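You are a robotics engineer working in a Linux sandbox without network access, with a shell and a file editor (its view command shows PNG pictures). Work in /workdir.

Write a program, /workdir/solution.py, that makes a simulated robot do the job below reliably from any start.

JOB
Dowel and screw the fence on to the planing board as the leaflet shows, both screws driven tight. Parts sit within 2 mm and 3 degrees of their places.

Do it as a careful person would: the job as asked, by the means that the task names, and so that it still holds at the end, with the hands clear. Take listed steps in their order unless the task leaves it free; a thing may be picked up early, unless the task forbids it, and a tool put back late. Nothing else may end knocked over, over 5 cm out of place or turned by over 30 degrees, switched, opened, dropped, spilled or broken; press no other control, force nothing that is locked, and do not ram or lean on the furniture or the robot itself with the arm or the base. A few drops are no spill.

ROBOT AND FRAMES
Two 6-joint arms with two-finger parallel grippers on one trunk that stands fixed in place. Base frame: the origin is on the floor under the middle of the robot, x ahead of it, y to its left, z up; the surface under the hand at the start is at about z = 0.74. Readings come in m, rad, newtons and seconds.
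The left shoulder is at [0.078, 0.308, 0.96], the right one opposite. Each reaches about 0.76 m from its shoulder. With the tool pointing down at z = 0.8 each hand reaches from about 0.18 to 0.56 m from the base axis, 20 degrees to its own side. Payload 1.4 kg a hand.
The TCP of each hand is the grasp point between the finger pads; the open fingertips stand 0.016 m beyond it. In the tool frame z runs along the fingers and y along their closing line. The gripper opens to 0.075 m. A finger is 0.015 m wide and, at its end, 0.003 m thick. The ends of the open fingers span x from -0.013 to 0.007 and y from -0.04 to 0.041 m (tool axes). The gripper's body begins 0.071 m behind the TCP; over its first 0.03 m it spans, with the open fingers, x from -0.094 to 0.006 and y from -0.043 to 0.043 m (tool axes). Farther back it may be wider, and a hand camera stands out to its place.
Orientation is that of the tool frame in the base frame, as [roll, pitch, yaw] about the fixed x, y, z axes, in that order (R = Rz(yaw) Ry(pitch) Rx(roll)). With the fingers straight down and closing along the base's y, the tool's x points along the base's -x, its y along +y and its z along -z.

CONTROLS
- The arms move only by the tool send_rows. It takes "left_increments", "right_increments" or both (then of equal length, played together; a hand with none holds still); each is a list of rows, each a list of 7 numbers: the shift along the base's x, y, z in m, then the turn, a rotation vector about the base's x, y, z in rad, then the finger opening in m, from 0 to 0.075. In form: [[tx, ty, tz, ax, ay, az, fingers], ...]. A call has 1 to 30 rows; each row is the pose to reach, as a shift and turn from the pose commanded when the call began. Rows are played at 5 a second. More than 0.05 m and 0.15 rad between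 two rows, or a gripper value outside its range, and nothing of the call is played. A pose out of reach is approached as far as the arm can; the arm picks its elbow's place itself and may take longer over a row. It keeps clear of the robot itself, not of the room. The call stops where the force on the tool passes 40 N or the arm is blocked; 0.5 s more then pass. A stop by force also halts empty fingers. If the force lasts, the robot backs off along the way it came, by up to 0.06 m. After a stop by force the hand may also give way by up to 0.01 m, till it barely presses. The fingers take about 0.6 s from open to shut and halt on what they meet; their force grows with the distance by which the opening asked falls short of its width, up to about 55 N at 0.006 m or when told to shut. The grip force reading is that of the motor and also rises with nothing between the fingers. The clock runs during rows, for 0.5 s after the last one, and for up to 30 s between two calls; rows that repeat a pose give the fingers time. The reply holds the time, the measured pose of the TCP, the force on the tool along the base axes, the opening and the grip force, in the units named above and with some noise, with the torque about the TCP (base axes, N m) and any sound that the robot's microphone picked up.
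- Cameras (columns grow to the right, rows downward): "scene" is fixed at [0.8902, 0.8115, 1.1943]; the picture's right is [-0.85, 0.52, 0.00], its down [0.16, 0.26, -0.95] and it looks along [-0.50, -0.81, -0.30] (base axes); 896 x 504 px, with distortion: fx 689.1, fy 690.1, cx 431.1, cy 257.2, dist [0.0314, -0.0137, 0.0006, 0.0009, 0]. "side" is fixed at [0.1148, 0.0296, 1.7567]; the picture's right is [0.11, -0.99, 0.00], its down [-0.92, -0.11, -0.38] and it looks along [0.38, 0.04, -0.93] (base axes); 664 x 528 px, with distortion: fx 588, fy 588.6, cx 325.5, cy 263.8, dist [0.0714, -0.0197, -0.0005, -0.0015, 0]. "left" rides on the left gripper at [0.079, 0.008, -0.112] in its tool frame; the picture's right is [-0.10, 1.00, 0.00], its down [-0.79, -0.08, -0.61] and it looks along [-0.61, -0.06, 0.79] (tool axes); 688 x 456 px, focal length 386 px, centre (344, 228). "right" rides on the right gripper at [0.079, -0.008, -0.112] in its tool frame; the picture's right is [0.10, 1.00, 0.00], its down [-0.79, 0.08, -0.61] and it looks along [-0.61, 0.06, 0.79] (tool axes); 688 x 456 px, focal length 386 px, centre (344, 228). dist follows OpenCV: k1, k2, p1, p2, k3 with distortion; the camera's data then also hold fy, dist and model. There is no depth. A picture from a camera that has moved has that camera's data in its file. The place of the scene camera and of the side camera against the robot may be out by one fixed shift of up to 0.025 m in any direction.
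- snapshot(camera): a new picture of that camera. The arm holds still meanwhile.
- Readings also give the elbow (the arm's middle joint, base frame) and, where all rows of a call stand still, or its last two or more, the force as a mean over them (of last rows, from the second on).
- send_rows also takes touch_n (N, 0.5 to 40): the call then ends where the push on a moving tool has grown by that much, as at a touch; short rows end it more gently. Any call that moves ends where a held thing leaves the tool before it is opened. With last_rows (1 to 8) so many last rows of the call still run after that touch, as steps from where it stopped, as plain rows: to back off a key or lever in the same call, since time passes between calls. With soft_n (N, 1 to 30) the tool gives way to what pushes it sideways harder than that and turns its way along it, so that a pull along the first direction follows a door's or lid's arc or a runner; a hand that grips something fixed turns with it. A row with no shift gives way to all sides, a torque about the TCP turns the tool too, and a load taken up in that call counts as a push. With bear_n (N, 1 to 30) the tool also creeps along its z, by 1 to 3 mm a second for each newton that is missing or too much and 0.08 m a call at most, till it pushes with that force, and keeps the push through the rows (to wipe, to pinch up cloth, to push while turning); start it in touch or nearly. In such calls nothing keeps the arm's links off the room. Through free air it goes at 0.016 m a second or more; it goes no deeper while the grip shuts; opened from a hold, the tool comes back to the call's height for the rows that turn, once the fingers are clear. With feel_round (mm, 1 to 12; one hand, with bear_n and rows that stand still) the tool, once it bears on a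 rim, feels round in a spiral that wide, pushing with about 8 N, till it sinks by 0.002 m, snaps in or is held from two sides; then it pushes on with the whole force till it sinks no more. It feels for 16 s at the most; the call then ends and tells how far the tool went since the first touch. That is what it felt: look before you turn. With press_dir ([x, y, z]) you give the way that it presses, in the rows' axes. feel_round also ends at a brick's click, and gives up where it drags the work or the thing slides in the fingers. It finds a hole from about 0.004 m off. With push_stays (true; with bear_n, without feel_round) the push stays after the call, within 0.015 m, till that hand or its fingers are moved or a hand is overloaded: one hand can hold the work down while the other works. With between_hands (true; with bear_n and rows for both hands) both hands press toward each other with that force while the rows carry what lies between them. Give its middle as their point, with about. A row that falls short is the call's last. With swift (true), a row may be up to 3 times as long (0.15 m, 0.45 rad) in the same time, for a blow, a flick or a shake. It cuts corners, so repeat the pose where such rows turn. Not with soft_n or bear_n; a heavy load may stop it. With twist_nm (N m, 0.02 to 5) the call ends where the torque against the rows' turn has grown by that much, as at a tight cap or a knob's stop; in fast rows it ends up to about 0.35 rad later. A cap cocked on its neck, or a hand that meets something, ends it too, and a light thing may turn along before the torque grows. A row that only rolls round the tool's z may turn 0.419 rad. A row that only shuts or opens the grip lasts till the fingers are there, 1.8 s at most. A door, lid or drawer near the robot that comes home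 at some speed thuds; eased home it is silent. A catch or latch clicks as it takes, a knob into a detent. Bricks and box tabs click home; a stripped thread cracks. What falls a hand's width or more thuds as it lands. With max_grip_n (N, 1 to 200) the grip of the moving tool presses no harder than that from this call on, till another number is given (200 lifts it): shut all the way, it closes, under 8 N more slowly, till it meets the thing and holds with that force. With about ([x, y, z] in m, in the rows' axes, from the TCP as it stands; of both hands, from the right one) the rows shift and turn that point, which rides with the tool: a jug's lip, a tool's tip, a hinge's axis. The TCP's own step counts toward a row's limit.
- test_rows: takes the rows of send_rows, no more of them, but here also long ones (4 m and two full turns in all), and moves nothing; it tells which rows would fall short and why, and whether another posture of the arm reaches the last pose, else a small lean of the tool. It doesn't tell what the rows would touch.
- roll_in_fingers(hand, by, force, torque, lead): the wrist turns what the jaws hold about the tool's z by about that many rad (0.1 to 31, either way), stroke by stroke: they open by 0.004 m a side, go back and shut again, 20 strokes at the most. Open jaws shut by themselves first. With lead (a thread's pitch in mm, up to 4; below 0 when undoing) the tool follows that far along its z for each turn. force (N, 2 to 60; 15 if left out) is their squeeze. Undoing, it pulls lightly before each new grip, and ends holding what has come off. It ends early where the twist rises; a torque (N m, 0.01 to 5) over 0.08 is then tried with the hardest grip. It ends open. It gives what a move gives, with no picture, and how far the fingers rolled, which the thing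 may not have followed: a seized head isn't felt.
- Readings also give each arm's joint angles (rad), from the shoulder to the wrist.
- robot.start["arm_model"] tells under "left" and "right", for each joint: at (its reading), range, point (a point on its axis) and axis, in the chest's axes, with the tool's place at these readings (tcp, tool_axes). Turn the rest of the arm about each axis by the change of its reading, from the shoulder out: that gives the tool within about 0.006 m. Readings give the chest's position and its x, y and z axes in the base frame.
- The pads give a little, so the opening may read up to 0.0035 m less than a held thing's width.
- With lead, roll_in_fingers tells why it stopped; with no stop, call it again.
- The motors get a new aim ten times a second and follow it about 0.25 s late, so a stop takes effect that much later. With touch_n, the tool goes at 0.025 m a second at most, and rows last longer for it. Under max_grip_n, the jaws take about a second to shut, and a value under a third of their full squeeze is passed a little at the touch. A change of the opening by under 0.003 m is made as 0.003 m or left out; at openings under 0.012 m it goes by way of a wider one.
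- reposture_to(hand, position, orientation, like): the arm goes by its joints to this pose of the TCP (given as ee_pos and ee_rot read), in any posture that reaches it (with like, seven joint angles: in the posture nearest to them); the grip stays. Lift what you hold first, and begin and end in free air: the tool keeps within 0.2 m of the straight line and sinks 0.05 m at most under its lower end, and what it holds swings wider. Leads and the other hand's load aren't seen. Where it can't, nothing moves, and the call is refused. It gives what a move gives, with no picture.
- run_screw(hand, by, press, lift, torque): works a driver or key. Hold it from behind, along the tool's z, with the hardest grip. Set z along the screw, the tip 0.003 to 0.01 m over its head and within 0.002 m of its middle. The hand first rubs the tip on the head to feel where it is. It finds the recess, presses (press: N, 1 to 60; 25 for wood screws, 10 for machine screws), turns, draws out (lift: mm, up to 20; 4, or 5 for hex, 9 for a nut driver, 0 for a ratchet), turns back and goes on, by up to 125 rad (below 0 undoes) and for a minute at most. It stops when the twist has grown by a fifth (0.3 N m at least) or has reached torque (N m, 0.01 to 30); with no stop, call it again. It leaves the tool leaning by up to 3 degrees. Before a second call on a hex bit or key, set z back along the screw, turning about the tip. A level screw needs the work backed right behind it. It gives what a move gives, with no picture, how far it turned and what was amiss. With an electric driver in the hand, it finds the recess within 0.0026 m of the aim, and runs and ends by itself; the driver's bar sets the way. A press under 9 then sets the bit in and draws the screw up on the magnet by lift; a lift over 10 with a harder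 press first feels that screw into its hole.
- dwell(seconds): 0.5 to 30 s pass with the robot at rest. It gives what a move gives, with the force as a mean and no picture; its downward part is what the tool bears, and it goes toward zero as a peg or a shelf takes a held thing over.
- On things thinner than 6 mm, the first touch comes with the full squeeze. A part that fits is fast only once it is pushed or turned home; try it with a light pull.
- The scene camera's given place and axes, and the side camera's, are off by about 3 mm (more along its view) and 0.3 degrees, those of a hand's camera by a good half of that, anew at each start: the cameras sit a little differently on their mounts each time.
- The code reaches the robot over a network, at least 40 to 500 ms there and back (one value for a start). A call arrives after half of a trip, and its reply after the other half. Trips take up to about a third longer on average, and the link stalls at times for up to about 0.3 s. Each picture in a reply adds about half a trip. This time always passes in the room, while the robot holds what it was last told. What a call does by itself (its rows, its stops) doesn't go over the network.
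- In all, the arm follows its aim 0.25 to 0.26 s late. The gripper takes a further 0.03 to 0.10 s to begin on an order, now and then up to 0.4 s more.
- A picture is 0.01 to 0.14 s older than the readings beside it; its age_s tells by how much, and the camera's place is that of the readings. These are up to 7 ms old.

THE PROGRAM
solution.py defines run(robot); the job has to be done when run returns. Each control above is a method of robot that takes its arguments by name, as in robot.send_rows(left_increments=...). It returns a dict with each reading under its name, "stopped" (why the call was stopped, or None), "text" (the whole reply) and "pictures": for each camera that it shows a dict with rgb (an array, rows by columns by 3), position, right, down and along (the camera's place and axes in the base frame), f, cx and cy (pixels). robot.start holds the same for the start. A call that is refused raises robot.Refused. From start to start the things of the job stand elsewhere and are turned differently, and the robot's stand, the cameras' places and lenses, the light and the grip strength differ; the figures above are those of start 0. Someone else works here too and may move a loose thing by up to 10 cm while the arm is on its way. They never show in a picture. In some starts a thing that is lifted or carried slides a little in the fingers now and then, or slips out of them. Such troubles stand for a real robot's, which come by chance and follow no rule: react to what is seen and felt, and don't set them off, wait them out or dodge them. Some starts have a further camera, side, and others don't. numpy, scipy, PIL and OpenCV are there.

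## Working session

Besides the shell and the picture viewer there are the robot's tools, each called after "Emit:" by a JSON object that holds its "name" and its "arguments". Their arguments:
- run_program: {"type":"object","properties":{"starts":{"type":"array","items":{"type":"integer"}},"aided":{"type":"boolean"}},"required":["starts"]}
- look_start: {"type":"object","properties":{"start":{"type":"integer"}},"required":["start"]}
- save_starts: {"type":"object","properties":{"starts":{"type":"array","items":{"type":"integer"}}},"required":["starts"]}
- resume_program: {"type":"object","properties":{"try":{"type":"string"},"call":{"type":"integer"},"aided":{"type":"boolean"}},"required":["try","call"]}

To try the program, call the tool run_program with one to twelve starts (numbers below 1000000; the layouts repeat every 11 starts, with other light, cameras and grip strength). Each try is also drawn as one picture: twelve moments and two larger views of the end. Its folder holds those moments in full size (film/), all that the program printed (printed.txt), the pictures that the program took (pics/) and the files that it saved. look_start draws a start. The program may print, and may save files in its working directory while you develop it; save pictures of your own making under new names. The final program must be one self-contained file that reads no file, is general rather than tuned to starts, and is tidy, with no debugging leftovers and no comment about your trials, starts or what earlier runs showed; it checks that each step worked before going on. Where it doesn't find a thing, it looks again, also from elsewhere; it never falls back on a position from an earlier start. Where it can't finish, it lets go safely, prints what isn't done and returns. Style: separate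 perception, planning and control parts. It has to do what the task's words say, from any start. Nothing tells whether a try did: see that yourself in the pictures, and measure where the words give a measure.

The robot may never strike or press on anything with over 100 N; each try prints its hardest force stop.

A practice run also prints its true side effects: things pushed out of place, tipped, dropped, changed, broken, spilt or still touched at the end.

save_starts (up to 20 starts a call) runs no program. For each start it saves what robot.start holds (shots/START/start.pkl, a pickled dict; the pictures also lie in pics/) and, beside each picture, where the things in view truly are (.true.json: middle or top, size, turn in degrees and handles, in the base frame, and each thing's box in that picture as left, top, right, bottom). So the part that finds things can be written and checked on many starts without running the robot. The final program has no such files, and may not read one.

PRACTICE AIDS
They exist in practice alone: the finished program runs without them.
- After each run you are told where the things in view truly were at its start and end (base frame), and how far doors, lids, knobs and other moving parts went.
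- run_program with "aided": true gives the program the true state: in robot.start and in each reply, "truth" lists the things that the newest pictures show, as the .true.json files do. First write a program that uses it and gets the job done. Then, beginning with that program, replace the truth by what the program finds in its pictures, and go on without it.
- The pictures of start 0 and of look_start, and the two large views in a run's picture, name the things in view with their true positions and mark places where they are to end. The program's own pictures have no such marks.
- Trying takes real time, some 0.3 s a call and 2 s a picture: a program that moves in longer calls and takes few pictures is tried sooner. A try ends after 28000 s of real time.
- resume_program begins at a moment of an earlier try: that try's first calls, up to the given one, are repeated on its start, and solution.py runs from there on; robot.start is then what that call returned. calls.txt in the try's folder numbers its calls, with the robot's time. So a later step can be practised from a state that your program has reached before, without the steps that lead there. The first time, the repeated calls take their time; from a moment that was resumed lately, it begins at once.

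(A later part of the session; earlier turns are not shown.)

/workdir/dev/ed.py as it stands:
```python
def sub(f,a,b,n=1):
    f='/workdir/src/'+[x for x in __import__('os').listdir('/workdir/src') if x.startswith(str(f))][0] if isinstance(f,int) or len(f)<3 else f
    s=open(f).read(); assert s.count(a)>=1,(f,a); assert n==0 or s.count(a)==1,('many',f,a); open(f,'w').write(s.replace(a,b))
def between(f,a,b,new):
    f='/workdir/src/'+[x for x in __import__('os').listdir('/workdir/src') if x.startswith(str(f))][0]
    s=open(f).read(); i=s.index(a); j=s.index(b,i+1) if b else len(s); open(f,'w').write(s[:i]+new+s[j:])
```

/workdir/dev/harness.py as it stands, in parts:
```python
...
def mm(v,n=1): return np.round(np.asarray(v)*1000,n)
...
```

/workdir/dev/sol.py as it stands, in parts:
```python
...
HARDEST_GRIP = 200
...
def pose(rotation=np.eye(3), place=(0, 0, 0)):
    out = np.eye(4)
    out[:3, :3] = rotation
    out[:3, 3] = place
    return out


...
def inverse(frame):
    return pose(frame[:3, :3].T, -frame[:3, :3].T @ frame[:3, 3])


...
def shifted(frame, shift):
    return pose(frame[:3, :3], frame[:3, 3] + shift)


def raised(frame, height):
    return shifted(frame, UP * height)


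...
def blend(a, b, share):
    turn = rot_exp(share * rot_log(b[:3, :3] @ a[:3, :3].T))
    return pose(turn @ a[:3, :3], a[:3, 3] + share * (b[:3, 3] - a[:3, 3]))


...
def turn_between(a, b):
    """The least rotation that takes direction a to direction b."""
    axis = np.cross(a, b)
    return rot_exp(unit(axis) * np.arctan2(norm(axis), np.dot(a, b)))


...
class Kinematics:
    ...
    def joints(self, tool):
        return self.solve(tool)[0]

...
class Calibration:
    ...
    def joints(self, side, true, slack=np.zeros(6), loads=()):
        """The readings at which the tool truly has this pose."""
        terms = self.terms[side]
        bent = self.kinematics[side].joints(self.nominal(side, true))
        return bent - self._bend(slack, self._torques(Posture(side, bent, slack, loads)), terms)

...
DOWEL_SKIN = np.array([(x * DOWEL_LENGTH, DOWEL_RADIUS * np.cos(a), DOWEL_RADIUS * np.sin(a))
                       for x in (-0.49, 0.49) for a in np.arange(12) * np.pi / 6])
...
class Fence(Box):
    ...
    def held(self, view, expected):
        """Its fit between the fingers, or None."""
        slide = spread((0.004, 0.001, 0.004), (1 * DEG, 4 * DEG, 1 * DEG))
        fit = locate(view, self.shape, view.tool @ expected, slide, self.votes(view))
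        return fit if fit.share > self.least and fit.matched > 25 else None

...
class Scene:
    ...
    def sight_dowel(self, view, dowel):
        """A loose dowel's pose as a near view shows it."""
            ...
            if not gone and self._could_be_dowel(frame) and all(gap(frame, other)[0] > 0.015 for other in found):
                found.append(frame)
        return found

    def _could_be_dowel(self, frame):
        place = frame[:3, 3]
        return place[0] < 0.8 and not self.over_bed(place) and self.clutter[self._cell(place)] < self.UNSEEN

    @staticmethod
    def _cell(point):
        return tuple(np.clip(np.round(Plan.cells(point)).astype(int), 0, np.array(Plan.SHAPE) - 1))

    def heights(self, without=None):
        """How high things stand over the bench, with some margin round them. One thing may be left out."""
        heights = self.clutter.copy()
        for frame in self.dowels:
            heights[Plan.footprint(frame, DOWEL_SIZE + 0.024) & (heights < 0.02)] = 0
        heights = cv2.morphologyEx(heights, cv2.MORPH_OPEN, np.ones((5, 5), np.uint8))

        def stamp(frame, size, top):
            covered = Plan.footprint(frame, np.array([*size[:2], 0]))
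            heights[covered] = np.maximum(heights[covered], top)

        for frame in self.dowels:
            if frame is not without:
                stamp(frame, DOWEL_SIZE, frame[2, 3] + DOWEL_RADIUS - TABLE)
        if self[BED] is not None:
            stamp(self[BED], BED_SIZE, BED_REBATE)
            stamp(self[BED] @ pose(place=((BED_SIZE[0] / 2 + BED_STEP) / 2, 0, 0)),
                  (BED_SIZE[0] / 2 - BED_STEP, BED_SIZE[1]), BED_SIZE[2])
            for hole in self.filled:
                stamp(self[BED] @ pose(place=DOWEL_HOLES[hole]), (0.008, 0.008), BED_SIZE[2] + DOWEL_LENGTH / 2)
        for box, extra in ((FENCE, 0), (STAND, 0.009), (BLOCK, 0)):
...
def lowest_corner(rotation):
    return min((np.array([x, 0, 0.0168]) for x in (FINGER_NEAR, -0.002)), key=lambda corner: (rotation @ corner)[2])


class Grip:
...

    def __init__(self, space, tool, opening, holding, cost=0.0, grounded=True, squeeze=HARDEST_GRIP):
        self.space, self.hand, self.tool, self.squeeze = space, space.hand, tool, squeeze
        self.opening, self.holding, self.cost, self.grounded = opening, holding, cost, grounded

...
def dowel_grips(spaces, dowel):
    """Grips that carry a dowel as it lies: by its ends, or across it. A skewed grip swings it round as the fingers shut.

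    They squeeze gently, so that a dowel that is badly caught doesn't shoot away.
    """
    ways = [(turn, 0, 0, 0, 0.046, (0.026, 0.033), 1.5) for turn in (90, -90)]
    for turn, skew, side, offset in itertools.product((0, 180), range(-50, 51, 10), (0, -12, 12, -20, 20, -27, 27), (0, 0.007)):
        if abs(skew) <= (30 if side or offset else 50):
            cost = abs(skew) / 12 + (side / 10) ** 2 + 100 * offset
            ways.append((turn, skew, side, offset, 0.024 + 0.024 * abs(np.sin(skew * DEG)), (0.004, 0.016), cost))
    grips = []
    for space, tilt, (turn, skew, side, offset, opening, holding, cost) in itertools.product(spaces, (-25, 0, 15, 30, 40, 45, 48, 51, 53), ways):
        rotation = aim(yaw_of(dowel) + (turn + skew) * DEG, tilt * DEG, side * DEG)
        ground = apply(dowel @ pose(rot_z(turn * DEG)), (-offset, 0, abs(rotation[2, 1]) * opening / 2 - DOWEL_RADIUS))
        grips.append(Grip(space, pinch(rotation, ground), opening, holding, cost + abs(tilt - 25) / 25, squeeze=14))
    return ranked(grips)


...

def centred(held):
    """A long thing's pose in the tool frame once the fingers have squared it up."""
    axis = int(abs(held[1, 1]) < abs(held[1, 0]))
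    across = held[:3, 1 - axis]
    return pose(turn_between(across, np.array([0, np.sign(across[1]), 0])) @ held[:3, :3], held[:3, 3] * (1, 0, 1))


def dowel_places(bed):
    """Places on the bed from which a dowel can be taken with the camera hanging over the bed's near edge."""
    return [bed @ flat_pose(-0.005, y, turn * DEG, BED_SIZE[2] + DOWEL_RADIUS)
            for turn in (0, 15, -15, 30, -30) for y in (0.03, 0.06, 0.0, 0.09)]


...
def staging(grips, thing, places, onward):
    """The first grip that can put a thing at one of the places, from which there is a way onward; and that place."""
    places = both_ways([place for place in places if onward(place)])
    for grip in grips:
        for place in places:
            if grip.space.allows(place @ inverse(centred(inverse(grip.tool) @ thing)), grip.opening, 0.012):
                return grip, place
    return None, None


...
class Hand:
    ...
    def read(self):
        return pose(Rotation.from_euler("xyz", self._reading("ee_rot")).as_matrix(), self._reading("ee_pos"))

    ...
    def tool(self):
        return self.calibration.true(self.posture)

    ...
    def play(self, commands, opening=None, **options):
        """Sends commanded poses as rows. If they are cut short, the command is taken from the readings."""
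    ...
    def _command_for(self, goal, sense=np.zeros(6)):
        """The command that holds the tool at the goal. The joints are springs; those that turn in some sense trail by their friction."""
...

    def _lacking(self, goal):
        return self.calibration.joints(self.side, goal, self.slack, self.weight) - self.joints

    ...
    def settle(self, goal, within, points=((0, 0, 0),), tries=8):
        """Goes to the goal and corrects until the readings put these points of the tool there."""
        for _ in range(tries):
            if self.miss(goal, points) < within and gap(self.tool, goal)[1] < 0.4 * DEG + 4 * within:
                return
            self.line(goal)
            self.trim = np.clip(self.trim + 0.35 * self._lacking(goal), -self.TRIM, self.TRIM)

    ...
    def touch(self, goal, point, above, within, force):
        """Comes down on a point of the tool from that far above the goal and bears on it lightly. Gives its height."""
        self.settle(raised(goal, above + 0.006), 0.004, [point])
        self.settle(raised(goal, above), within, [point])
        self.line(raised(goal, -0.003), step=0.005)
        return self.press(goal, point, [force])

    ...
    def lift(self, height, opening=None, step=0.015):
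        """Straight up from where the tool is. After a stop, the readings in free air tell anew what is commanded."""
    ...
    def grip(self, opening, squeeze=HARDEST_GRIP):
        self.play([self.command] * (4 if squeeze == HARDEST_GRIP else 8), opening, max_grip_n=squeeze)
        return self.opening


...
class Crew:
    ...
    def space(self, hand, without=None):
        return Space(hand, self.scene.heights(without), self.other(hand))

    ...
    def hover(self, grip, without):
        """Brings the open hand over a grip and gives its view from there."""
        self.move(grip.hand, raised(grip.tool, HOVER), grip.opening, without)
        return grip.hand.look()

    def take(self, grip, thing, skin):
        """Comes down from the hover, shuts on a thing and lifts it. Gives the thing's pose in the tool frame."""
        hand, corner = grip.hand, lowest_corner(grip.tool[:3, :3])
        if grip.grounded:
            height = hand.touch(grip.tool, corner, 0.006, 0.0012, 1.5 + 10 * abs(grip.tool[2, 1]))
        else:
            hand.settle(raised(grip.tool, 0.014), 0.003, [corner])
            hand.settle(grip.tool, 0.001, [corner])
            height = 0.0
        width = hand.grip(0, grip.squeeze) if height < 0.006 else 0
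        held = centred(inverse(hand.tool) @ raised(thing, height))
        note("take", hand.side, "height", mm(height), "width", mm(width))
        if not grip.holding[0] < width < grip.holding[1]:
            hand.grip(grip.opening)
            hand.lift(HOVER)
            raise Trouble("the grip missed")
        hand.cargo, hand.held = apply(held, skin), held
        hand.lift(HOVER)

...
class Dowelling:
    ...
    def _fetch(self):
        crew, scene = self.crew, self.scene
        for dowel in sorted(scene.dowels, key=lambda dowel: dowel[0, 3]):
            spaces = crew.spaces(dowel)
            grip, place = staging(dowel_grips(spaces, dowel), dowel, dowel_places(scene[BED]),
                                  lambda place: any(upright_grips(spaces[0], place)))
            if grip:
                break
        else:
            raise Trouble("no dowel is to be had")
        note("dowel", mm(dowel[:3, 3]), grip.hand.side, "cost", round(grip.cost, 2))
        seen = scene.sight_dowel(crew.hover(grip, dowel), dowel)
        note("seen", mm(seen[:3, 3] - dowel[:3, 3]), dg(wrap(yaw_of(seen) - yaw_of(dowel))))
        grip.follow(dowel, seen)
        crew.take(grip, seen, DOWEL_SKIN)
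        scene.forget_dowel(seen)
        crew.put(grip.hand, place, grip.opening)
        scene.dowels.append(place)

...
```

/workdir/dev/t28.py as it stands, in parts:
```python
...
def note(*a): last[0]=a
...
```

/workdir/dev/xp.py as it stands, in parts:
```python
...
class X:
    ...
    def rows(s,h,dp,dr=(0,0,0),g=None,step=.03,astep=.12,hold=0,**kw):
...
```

Emit:
{"name": "resume_program", "arguments": {"try": "056_start54", "call": 157}}

```text
start 54: the program ran to its end; ended at 261 s after 29 calls; force stops 0; side effects: none; picture: runs/062_start54/film.png
truly, at the start (base frame, m): rebated birch bed middle [0.461, -0.191, 0.752], turned 79.0 degrees; walnut fence middle [0.579, 0.031, 0.751], turned 169.0 degrees; wooden dowel middle [0.607, -0.219, 0.744], turned -20.0 degrees; wooden dowel middle [0.719, -0.066, 0.744], turned 171.0 degrees; wood screw middle [0.441, 0.018, 0.763], turned 1.0 degrees; wood screw middle [0.471, 0.019, 0.763], turned 1.0 degrees; electric cross screwdriver middle [0.567, -0.421, 0.899], turned 0.0 degrees; walnut peg middle [0.405, 0.271, 0.765], turned 90.0 degrees; way bar (green end pushed in: it drives in; red: o middle [0.567, -0.426, 0.848], slid to 0.005 (shut -0.005, open 0.005); walnut peg middle [0.405, 0.239, 0.765], turned 90.0 degrees; electric cross screwdriver shaft middle [0.567, -0.42, 0.795], turned to 0.0 degrees (shut 0.0, open 360.0); walnut peg middle [0.405, 0.207, 0.765], turned 90.0 degrees; peg block middle [0.405, 0.223, 0.751], turned -90.0 degrees; walnut peg middle [0.405, 0.175, 0.765], turned 90.0 degrees; cross screwdriver middle [0.651, -0.42, 0.841], turned 0.0 degrees; tool block middle [0.61, -0.42, 0.775], turned 0.0 degrees
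truly, at the end (base frame, m): rebated birch bed middle [0.461, -0.192, 0.752], turned 79.0 degrees; walnut fence middle [0.579, 0.031, 0.751], turned 169.0 degrees; wooden dowel middle [0.418, -0.27, 0.764], turned 119.0 degrees; wooden dowel middle [0.719, -0.066, 0.744], turned 171.0 degrees; wood screw middle [0.441, 0.018, 0.763], turned 1.0 degrees; wood screw middle [0.471, 0.019, 0.763], turned 1.0 degrees; slotted stile middle [0.525, 0.11, 0.756], turned 1.0 degrees; tenoned rail middle [0.585, 0.178, 0.756], turned -89.0 degrees; walnut peg middle [0.405, 0.271, 0.765], turned 90.0 degrees; walnut peg middle [0.405, 0.239, 0.765], turned 90.0 degrees; screw stand middle [0.426, 0.017, 0.756], turned 2.0 degrees; walnut peg middle [0.405, 0.207, 0.765], turned 90.0 degrees; peg block middle [0.405, 0.223, 0.751], turned -90.0 degrees; walnut peg middle [0.405, 0.175, 0.765], turned 90.0 degrees; planing board leaflet middle [0.865, -0.352, 0.873], turned -97.0 degrees; tenoned rail middle [0.585, 0.247, 0.756], turned -91.0 degrees
truly, parts that move: way bar (green end pushed in: it drives in; red: o slides from -5 (shut) to 5 (open) mm: 5 at the start, 5 to 5 on the way, 5 at the end; electric cross screwdriver shaft turns from 0 (shut) to 360 (open) degrees: 0 at the start, 0 to 0 on the way, 0 at the end
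231.6 [0.7083, -0.0576, 0.797] [3.021, 0.922, 3.084] [0.398, 1.389, 0.0, 0.543, 0.305, 1.813, 0.278] [-3.3, -1.4, 0.2]
(800.5, 108)
[0.398, 1.389, 0.0, 0.541, 0.305, 1.813, 0.278]
241.6 [0.7114, -0.056, 0.8012] [(798.7, 169), (795.4, 160), (796.4, 132), (798.2, 115), (798.2, 115)]
251.0 [0.7041, -0.0585, 0.786] [(798.4, 117), (798.8, 111), (798.8, 111), (798.8, 111)]
260.3 [0.7108, -0.0564, 0.8006] [(803.4, 96), (803.5, 96), (803.5, 96), (803.5, 96)]
```

View /workdir/v/m.png

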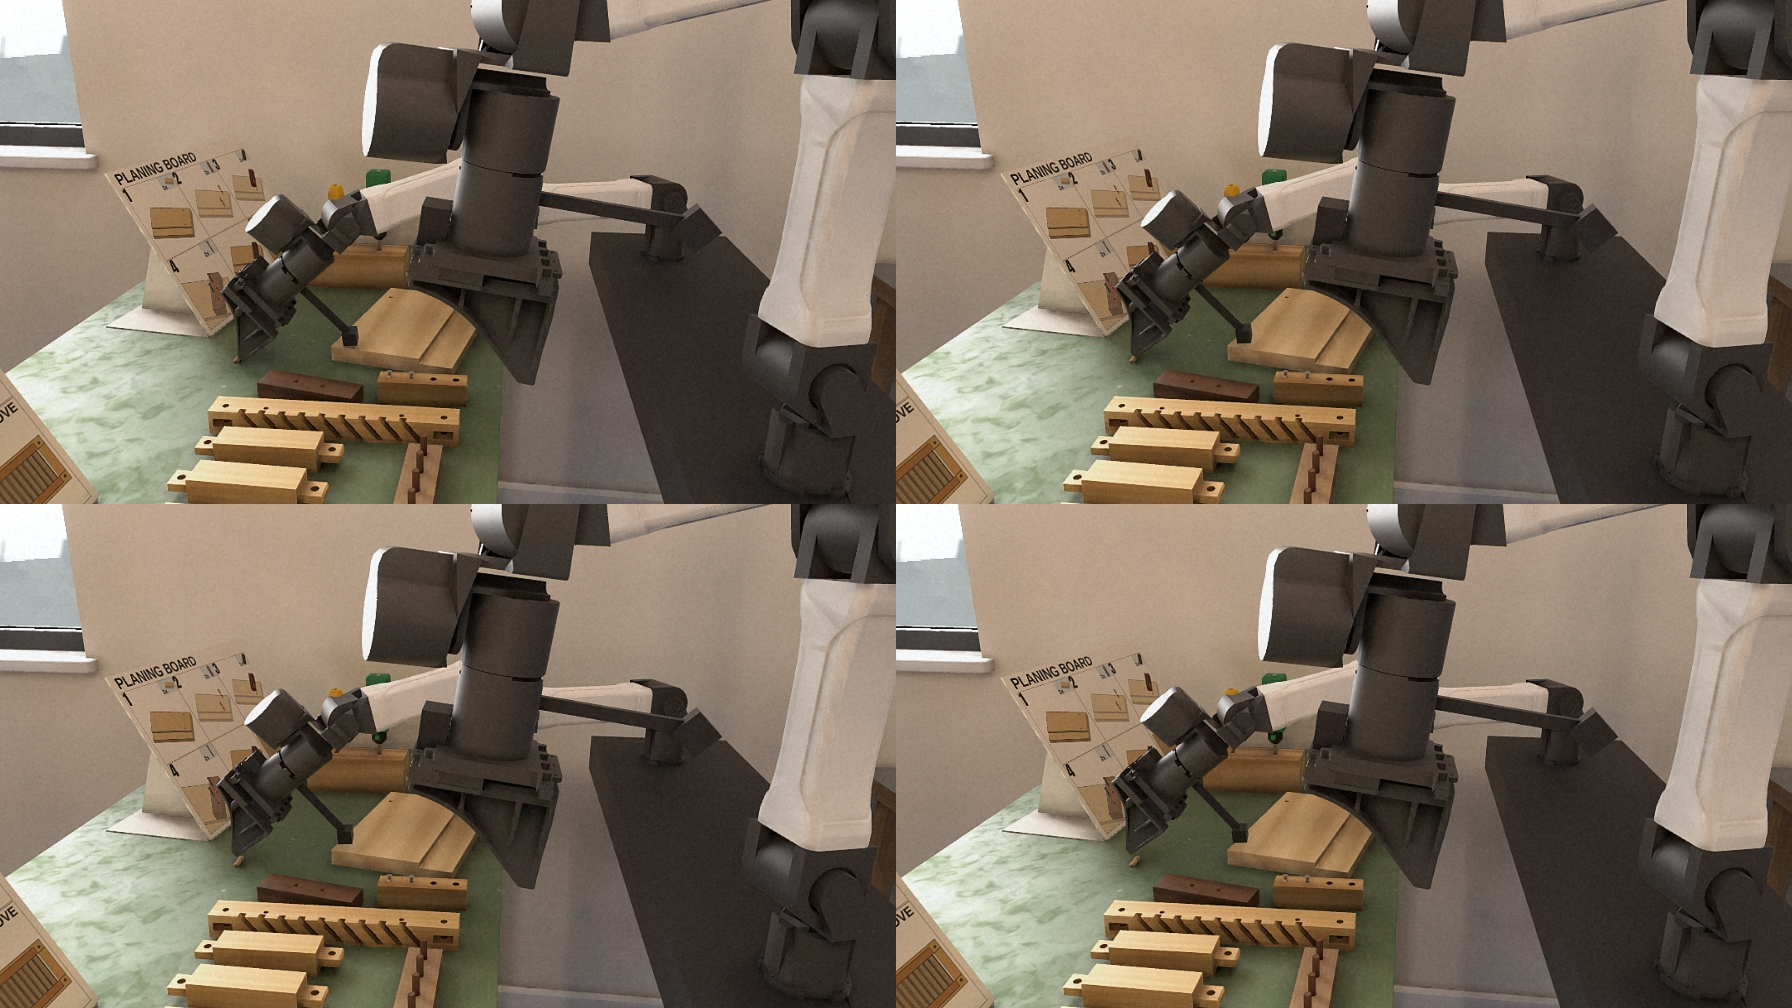

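```bash
cd /workdir && cat > /tmp/e.py <<'EOF'
exec(open('/workdir/dev/ed.py').read())
between(40,'    @staticmethod\n    def _paced(path, step, turn):','    def _lacking(self, goal):','''    @staticmethod
    def _paced(path, step, turn, braking=2):
        """Rows along a dense path, easing in, and easing out over so many rows."""
        cost = np.r_[0, np.cumsum([max(d / step, a / turn) + 1e-9 for d, a in map(gap, path, path[1:])])]
        count = int(np.ceil(cost[-1] + min(1 + braking / 2, cost[-1] * braking / 2)))
        speed = np.minimum(1, np.minimum((np.arange(count) + 0.7) / 2, (np.arange(count)[::-1] + 0.3) / braking))
        marks = np.interp(np.cumsum(speed) / speed.sum() * cost[-1], cost, np.arange(len(path)))
        pieces = np.minimum(marks.astype(int), len(path) - 2)
        return [blend(path[k], path[k + 1], mark - k) for k, mark in zip(pieces, marks)]

    def follow(self, goals, opening=None):
        """Runs through a dense path of true poses. An outstretched arm dips if it stops short, so it brakes for longer."""
        self.trim = np.zeros(6)
        braking = 10 if self.arm.joints(goals[-1])[2] < 1.0 else 4
        self.play(self._paced([self.command] + [self._command_for(goal) for goal in goals], 0.035, 0.125, braking), opening)

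''')
between(30,'def centred(held):','def dowel_places(bed):','''def centred(held, axis=1):
    """A thing's pose in the tool frame once the fingers have squared it up, squeezing it along one of its axes."""
    squeezed = held[:3, axis]
    return pose(turn_between(squeezed, np.array([0, np.sign(squeezed[1]), 0])) @ held[:3, :3], held[:3, 3] * (1, 0, 1))


''')
sub(30,'grounded=True, squeeze=HARDEST_GRIP):\n        self.space, self.hand, self.tool, self.squeeze = space, space.hand, tool, squeeze','grounded=True, squeeze=HARDEST_GRIP, axis=1):\n        self.space, self.hand, self.tool, self.squeeze, self.axis = space, space.hand, tool, squeeze, axis')
sub(30,'cost + abs(tilt - 25) / 25, squeeze=14))','cost + abs(tilt - 25) / 25,\n                          squeeze=14, axis=int(abs(turn) != 90)))')
sub(30,'centred(inverse(grip.tool) @ thing))','centred(inverse(grip.tool) @ thing, grip.axis))')
between(45,'    def take(self, grip, thing, skin):','        width = hand.grip(0, grip.squeeze)','''    def take(self, grip, thing, skin, eye=None):
        """Comes down from the hover, shuts on a thing and lifts it.

        Where the bench is felt higher than was thought, a thing that an eye saw at a slant lies nearer to that eye.
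        """
        hand, corner = grip.hand, lowest_corner(grip.tool[:3, :3])
        if grip.grounded:
            force = 1.5 + 10 * abs(grip.tool[2, 1])
            height = hand.touch(grip.tool, corner, 0.006, 0.0012, force)
            if eye is not None and 0.0028 < height < 0.0065:
                sight = eye - thing[:3, 3]
                nearer = sight * (height - 0.0012) / sight[2]
                hand.lift(0.008)
                thing = shifted(thing, nearer)
                height = hand.touch(shifted(grip.tool, nearer), corner, 0.006, 0.0012, force)
                note("nearer", mm(nearer))
        else:
            hand.settle(raised(grip.tool, 0.014), 0.003, [corner])
            hand.settle(grip.tool, 0.001, [corner])
            height = 0.0
''')
sub(45,'held = centred(inverse(hand.tool) @ raised(thing, height))','held = centred(inverse(hand.tool) @ raised(thing, height), grip.axis)')
sub(50,'''        seen = scene.sight_dowel(crew.hover(grip, dowel), dowel)
''','''        view = crew.hover(grip, dowel)
        seen = scene.sight_dowel(view, dowel)
''')
sub(50,'crew.take(grip, seen, DOWEL_SKIN)','crew.take(grip, seen, DOWEL_SKIN, view.camera[:3, 3])')
EOF
python3 /tmp/e.py; grep -n "\.follow(" src/*.py; python3 dev/t13.py runs/056_start50 5 14 | cut -c1-250;  python3 dev/t13.py runs/056_start51 622 634 | cut -c1-330; python3 dev/t13.py runs/056_start51 692 700 | cut -c1-330; cat dev/t13.py
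```

```text
src/45_crew.py:41:        hand.follow(path, opening)
src/45_crew.py:59:        hand.follow(path, 0)
src/45_crew.py:141:                self.left.follow(path, 0)
src/50_job.py:80:        grip.follow(dowel, seen)
src/50_job.py:209:        grip.follow(before, scene[FENCE])
5 send    [ 266.4  -61.5 1014.3] [0. 1. 1.]  
6 send 13 [ 172. -319.  -29.] [ 0. -6. 25.] [ 437.2 -380.2  988.1] [-4.  1. -3.]  
8 send 6 [-9.  2. 41.] [  6. -19. -14.] [ 430.  -378.5 1026.4] [0. 0. 1.]  
10 send 8 [  55. -106. -134.] [-3. 10.  9.] [ 473.7 -444.1  943.7] [ 2. -0.  1.] stopped in row 7 (right hand): the arm was blocked; the commanded pose is now the measured one 
11 send 8 [-170.   61.   47.] [ -0.  10. -17.] [ 305.7 -385.1  991.4] [ 2. -1. -1.]  
12 send    [ 305.8 -384.2  990.8] [-0.  0. -0.]  
14 send    [ 305.8 -384.2  990.8] [ 0.  0. -0.]  
622 send 3 [0. 0. 0.] [0. 0. 0.] [ 536.4 -166.   929.4] [-4.  1. 15.]  click
623 send 1 [-2. -0. -4.] [-0.  0.  2.] [ 536.4 -167.1  928.9] [-4.  0. 17.]  
624 send 6 [15. 17. 49.] [ 8. -5. -0.] [ 538.8 -167.   932.6] [ 5. -2.  8.]  
625 send 6 [ 7. 13. 43.] [ 6. -4.  0.] [ 538.6 -165.4  934.3] [-8.  3. -5.]  
627 send 2 [ 3.  3. 10.] [ 1. -1.  0.] [ 539.7 -164.5  935.2] [ 3. -0. -0.]  
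628 send 7 [51.  2. 29.] [  0. -14.  -0.] [ 584.2 -162.6  960.6] [-0. -1. -3.]  
629 send 7 [ 5.  5. 64.] [ 2. -9.  1.] [ 588.9 -158.4 1016.6] [ 0.  0. -3.]  
630 send 17 [-172. -227.   16.] [ 18.  16. -91.] [ 410.9 -379.4 1032. ] [ 1.  0. -2.]  
631 send    [ 410.9 -379.2 1031.9] [ 1.  0. -2.]  
633 send    [ 410.8 -379.4 1031.9] [ 0. -1. -3.]  
692 send 2 [ 1.  4. 12.] [ 1. -1.  0.] [ 553.6 -157.7  935.7] [ 9. -1. -1.]  
693 send 5 [33.  2. 25.] [  0. -10.   0.] [ 585.6 -155.4  959.1] [-1.  1. -4.]  
695 send 17 [  43. -168.   55.] [ 13.   6. -92.] [ 595.6 -159.1  966.6] [ 0. -1. -4.]  
696 send 7 [-13.   4.  60.] [ 2. -4.  1.] [ 582.4 -156.1 1035.7] [-0.  0. -4.]  
697 send 16 [-164. -230.    0.] [ 17.  12. -89.] [ 411.4 -380.3 1029.9] [ 1.  0. -3.]  
698 send    [ 411.4 -380.3 1029.7] [ 0. -1. -2.]  
700 send    [ 411.3 -380.2 1029.6] [ 2. -0. -2.]  
exec(open('/workdir/dev/off.py').read())
L=load(sys.argv[1]); a0,b0=int(sys.argv[2]),int(sys.argv[3]); side=sys.argv[4] if len(sys.argv)>4 else 'right'
for n,a,r in L:
    if a0<=r['n']<=b0 and side+'_ee_pos' in r:
        rows=a.get(side+'_increments')
        print(r['n'],n[:4],len(rows) if rows else '',mm(rows[-1][:3],0) if rows else '',dg(rows[-1][3:6],0) if rows else '',mm(r[side+'_ee_pos']),np.round(r[side+'_ft_force']),r.get('stopped') or '',r.get('heard',''))
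```

```bash
cd /workdir && wc -l src/*.py && python3 dev/build.py dev/full.py && python3 -c "import ast;ast.parse(open('solution.py').read());print('ok')" && cat dev/full.py && cat dev/build.py
```

```text
   160 src/00_head.py
   218 src/10_arm.py
   361 src/20_view.py
   384 src/22_things.py
   170 src/24_scene.py
   386 src/30_plan.py
   216 src/40_hand.py
   244 src/45_crew.py
   627 src/50_job.py
  2766 total
ok
@guarded
def run(robot): _run(start(robot))
import glob,sys
src=''.join(open(f).read() for f in sorted(glob.glob('/workdir/src/*.py')))
open('/workdir/dev/sol.py','w').write(src)
if len(sys.argv)>1 and sys.argv[1]=='final': open('/workdir/solution.py','w').write(src)
elif len(sys.argv)>1:
    open('/workdir/solution.py','w').write(src+'\n'+open('/workdir/dev/harness.py').read()+'\n'+open(sys.argv[1]).read())
```

```bash
cd /workdir && cat src/40_hand.py
```

```text
# =============================================================================
# Control: one arm
# =============================================================================

class Link:
    """The robot's calls, with the latest readings kept."""

    def __init__(self, robot):
        self.robot = robot
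        self.readings = dict(robot.start)
        self.clicks = 0

    def call(self, name, **arguments):
        try:
            reply = getattr(self.robot, name)(**arguments)
        except self.robot.Refused as refusal:
            raise Trouble(f"the robot refused a call: {refusal}") from refusal
        self.readings.update(reply)
        self.clicks += "click" in reply.get("heard", "")
        if "heard" in reply: note("heard", reply["heard"])
        return reply


class Hand:
    """Moves one tool. Goals are true poses in the base frame; the calibration turns them into readings."""

    STIFFNESS = np.array([80.0, 80.0, 80.0, 10.0, 10.0, 10.0])
    FRICTION = np.array([0.15, 0.36, 0.3, 0.3, 0.22, 0.25]) * DEG
    TRIM = np.array([0.02, 0.03, 0.03, 0.05, 0.05, 0.05])
    LEAD = np.array([0.088, 15.6 * DEG])  # With its command farther ahead than this, the arm counts as blocked.

    def __init__(self, link, side, kinematics, calibration):
        self.link, self.side, self.arm, self.calibration = link, side, kinematics, calibration
        self.command, self.adrift = self.read, False
        self.joints = self.arm.joints(self.read)
        self.asked = min(self.opening, 0.075)
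        self.slack, self.trim = np.zeros(6), np.zeros(6)
        self.weight, self.push = [], []
        self.held, self.cargo = None, np.zeros((0, 3))

    def _reading(self, name):
        return self.link.readings[f"{self.side}_{name}"]

    @property
    def read(self):
        return pose(Rotation.from_euler("xyz", self._reading("ee_rot")).as_matrix(), self._reading("ee_pos"))

    @property
    def opening(self):
        return self._reading("grip_width")

    @property
    def posture(self):
        return Posture(self.side, self.joints, self.slack, self.weight + self.push)

    @property
    def tool(self):
        return self.calibration.true(self.posture)

    def look(self):
        picture = self.link.call("snapshot", camera=self.side)["pictures"][self.side]
        self._track([])
        return View(picture, self.read, self.posture, self.opening, self.calibration)

    def _track(self, passed):
        """Follows each joint through its play: the link trails the motor."""
        for joints in [self.arm.joints(tool) for tool in passed + [self.read]]:
            self.slack = np.clip(self.slack - (joints - self.joints), -Calibration.PLAY, Calibration.PLAY)
            self.joints = joints

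    def play(self, commands, opening=None, **options):
        """Sends commanded poses as rows. If they are cut short, the command is taken from the readings."""
        if opening is not None:
            self.asked = opening
        while commands:
            rows = [[*difference(command, self.command), self.asked] for command in commands[:30]]
            count = next((k for k, row in enumerate(rows) if norm(row[3:6]) > 2.4), len(rows))
            reply = self.link.call("send_rows", **{f"{self.side}_increments": np.array(rows[:count]).tolist()}, **options)
            if reply["stopped"] or "out of reach" in reply["text"]:
                self._track([])
                self.command, self.push, self.trim, self.adrift = self.read, [], np.zeros(6), True
                if "left the tool" in reply["text"]:
                    self.unload()
                raise Trouble(f"the {self.side} arm's move was cut short ({reply['stopped'] or 'out of reach'})")
            self._track([] if self.push else commands[:count][:-3])
            self.command, commands = commands[count - 1], commands[count:]

    def _command_for(self, goal, sense=np.zeros(6)):
        """The command that holds the tool at the goal. The joints are springs; those that turn in some sense trail by their friction."""
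        loads = self.weight + self.push
        slack = self.slack - sense * Calibration.PLAY - np.abs(sense) * self.slack
        q = self.calibration.joints(self.side, goal, slack, loads)
        q = q + self.trim + sense * self.FRICTION - self.arm.load_torques(q, loads) / self.STIFFNESS
        q[2] = max(q[2], self.arm.straight)
        return self.arm.forward(np.clip(q, self.arm.low + 0.01, self.arm.high - 0.01))

    @staticmethod
    def _paced(path, step, turn, braking=2):
        """Rows along a dense path, easing in, and easing out over so many rows."""
        cost = np.r_[0, np.cumsum([max(d / step, a / turn) + 1e-9 for d, a in map(gap, path, path[1:])])]
        count = int(np.ceil(cost[-1] + min(1 + braking / 2, cost[-1] * braking / 2)))
        speed = np.minimum(1, np.minimum((np.arange(count) + 0.7) / 2, (np.arange(count)[::-1] + 0.3) / braking))
        marks = np.interp(np.cumsum(speed) / speed.sum() * cost[-1], cost, np.arange(len(path)))
        pieces = np.minimum(marks.astype(int), len(path) - 2)
        return [blend(path[k], path[k + 1], mark - k) for k, mark in zip(pieces, marks)]

    def follow(self, goals, opening=None):
        """Runs through a dense path of true poses. An outstretched arm dips if it stops short, so it brakes for longer."""
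        self.trim = np.zeros(6)
        braking = 10 if self.arm.joints(goals[-1])[2] < 1.0 else 4
        self.play(self._paced([self.command] + [self._command_for(goal) for goal in goals], 0.035, 0.125, braking), opening)

    def _lacking(self, goal):
        return self.calibration.joints(self.side, goal, self.slack, self.weight) - self.joints

    def line(self, goal, opening=None, step=0.015):
        """Straight to the goal, through free air."""
        sense = np.clip(self._lacking(goal) / (0.08 * DEG), -1, 1)
        path = [self.command, self._command_for(self.tool, sense), self._command_for(goal, sense)]
        self.play(self._paced(path, step, 0.08), opening)

    def miss(self, goal, points):
        """How far points of the tool are from where the goal has them; height counts less."""
        return np.linalg.norm((apply(goal, points) - apply(self.tool, points)) * (1, 1, 0.4), axis=-1).max()

    def settle(self, goal, within, points=((0, 0, 0),), tries=8):
        """Goes to the goal and corrects until the readings put these points of the tool there."""
        for _ in range(tries):
            if self.miss(goal, points) < within and gap(self.tool, goal)[1] < 0.4 * DEG + 4 * within:
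                return
            self.line(goal)
            self.trim = np.clip(self.trim + 0.35 * self._lacking(goal), -self.TRIM, self.TRIM)

    def height(self, goal, point):
        """How high a point of the tool is over where the goal has it."""
        return apply(self.tool, point)[2] - apply(goal, point)[2]

    def press(self, goal, point, forces, hold=0):
        """Pushes a point of the tool, which is in touch, down with rising force, keeping it over the goal. Gives its height."""
        for force in forces:
            height = self.height(goal, point)
            for share in np.arange(1, 0, -0.04):
                self.push = [(UP * force * share, point)]
                command = self._command_for(raised(goal, height - 0.001))
                if np.all(gap(command, self.read) < self.LEAD):
                    break
            rows = self._paced([self.command, command], 0.015, 0.08)
            self.play(rows + rows[-1:] * hold)
        return self.height(goal, point)

    def touch(self, goal, point, above, within, force):
        """Comes down on a point of the tool from that far above the goal and bears on it lightly. Gives its height."""
        self.settle(raised(goal, above + 0.006), 0.004, [point])
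        self.settle(raised(goal, above), within, [point])
        self.line(raised(goal, -0.003), step=0.005)
        return self.press(goal, point, [force])

    def feel(self, goal, point, highest, within):
        """The height over the goal of what lies under a point of the tool, which is known to be no higher than that."""
        self.settle(raised(goal, highest + 0.004), within, [point])
        self.line(raised(goal, highest - 0.004), step=0.005)
        for _ in range(3):
            height = self.height(goal, point)
            self.line(raised(goal, height - 0.004), step=0.005)
            if self.height(goal, point) > height - 0.0012:
                break
        return self.press(goal, point, [3])

    def sink(self, goal, point, depth):
        """Lets a point down to that depth under the goal in small steps. It gives up as soon as the point lags or strays."""
        sense = np.clip(self._lacking(raised(goal, -0.012)) / (0.3 * DEG), -1, 1)
        for level in np.arange(self.height(goal, point), -depth - 0.004, -0.0013)[1:]:
            self.play([self._command_for(raised(goal, level), sense)])
            error = apply(self.tool, point) - apply(goal, point)
            if error[2] < -depth:
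                return True
            if error[2] > level + 0.0024 or norm(error[:2]) > 0.0018 - 0.5 * min(0, error[2] + 0.003):
                break
        note("sink", mm(level), mm(error))
        return False

    def shove(self, goal, point, force):
        """A short, firm push of a point that bears at the goal, so that it has no time to wander. Tells whether it ran through."""
        light, bearing, self.push = self.command, self.push, [(UP * force, point)]
        firm, self.push = self._command_for(goal), bearing
        count = int(np.ceil(max(np.divide(gap(light, firm), (0.14, 0.42)))))
        ramp = [blend(light, firm, k / count) for k in range(count + 1)]
        try:
            self.play(ramp[1:] + ramp[::-1], swift=True)
        except Trouble:
            return False
        return True

    def ease(self):
        """Takes the push off, staying where the tool is."""
        if self.push:
            tool, self.push = self.tool, []
            self.play(self._paced([self.command, self._command_for(tool)], 0.02, 0.08))

    def lift(self, height, opening=None, step=0.015):
        """Straight up from where the tool is. After a stop, the readings in free air tell anew what is commanded."""
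        self.ease()
        before = self.joints
        self.line(raised(self.tool, height + 0.018 * self.adrift), opening, step)
        if self.adrift:
            sense = np.clip((self.joints - before) / (0.3 * DEG), -1, 1)
            self.command, self.adrift = self._command_for(self.tool, sense), False

    def unload(self):
        self.held, self.cargo, self.weight = None, np.zeros((0, 3)), []

    def grip(self, opening, squeeze=HARDEST_GRIP):
        self.play([self.command] * (4 if squeeze == HARDEST_GRIP else 8), opening, max_grip_n=squeeze)
        return self.opening
```

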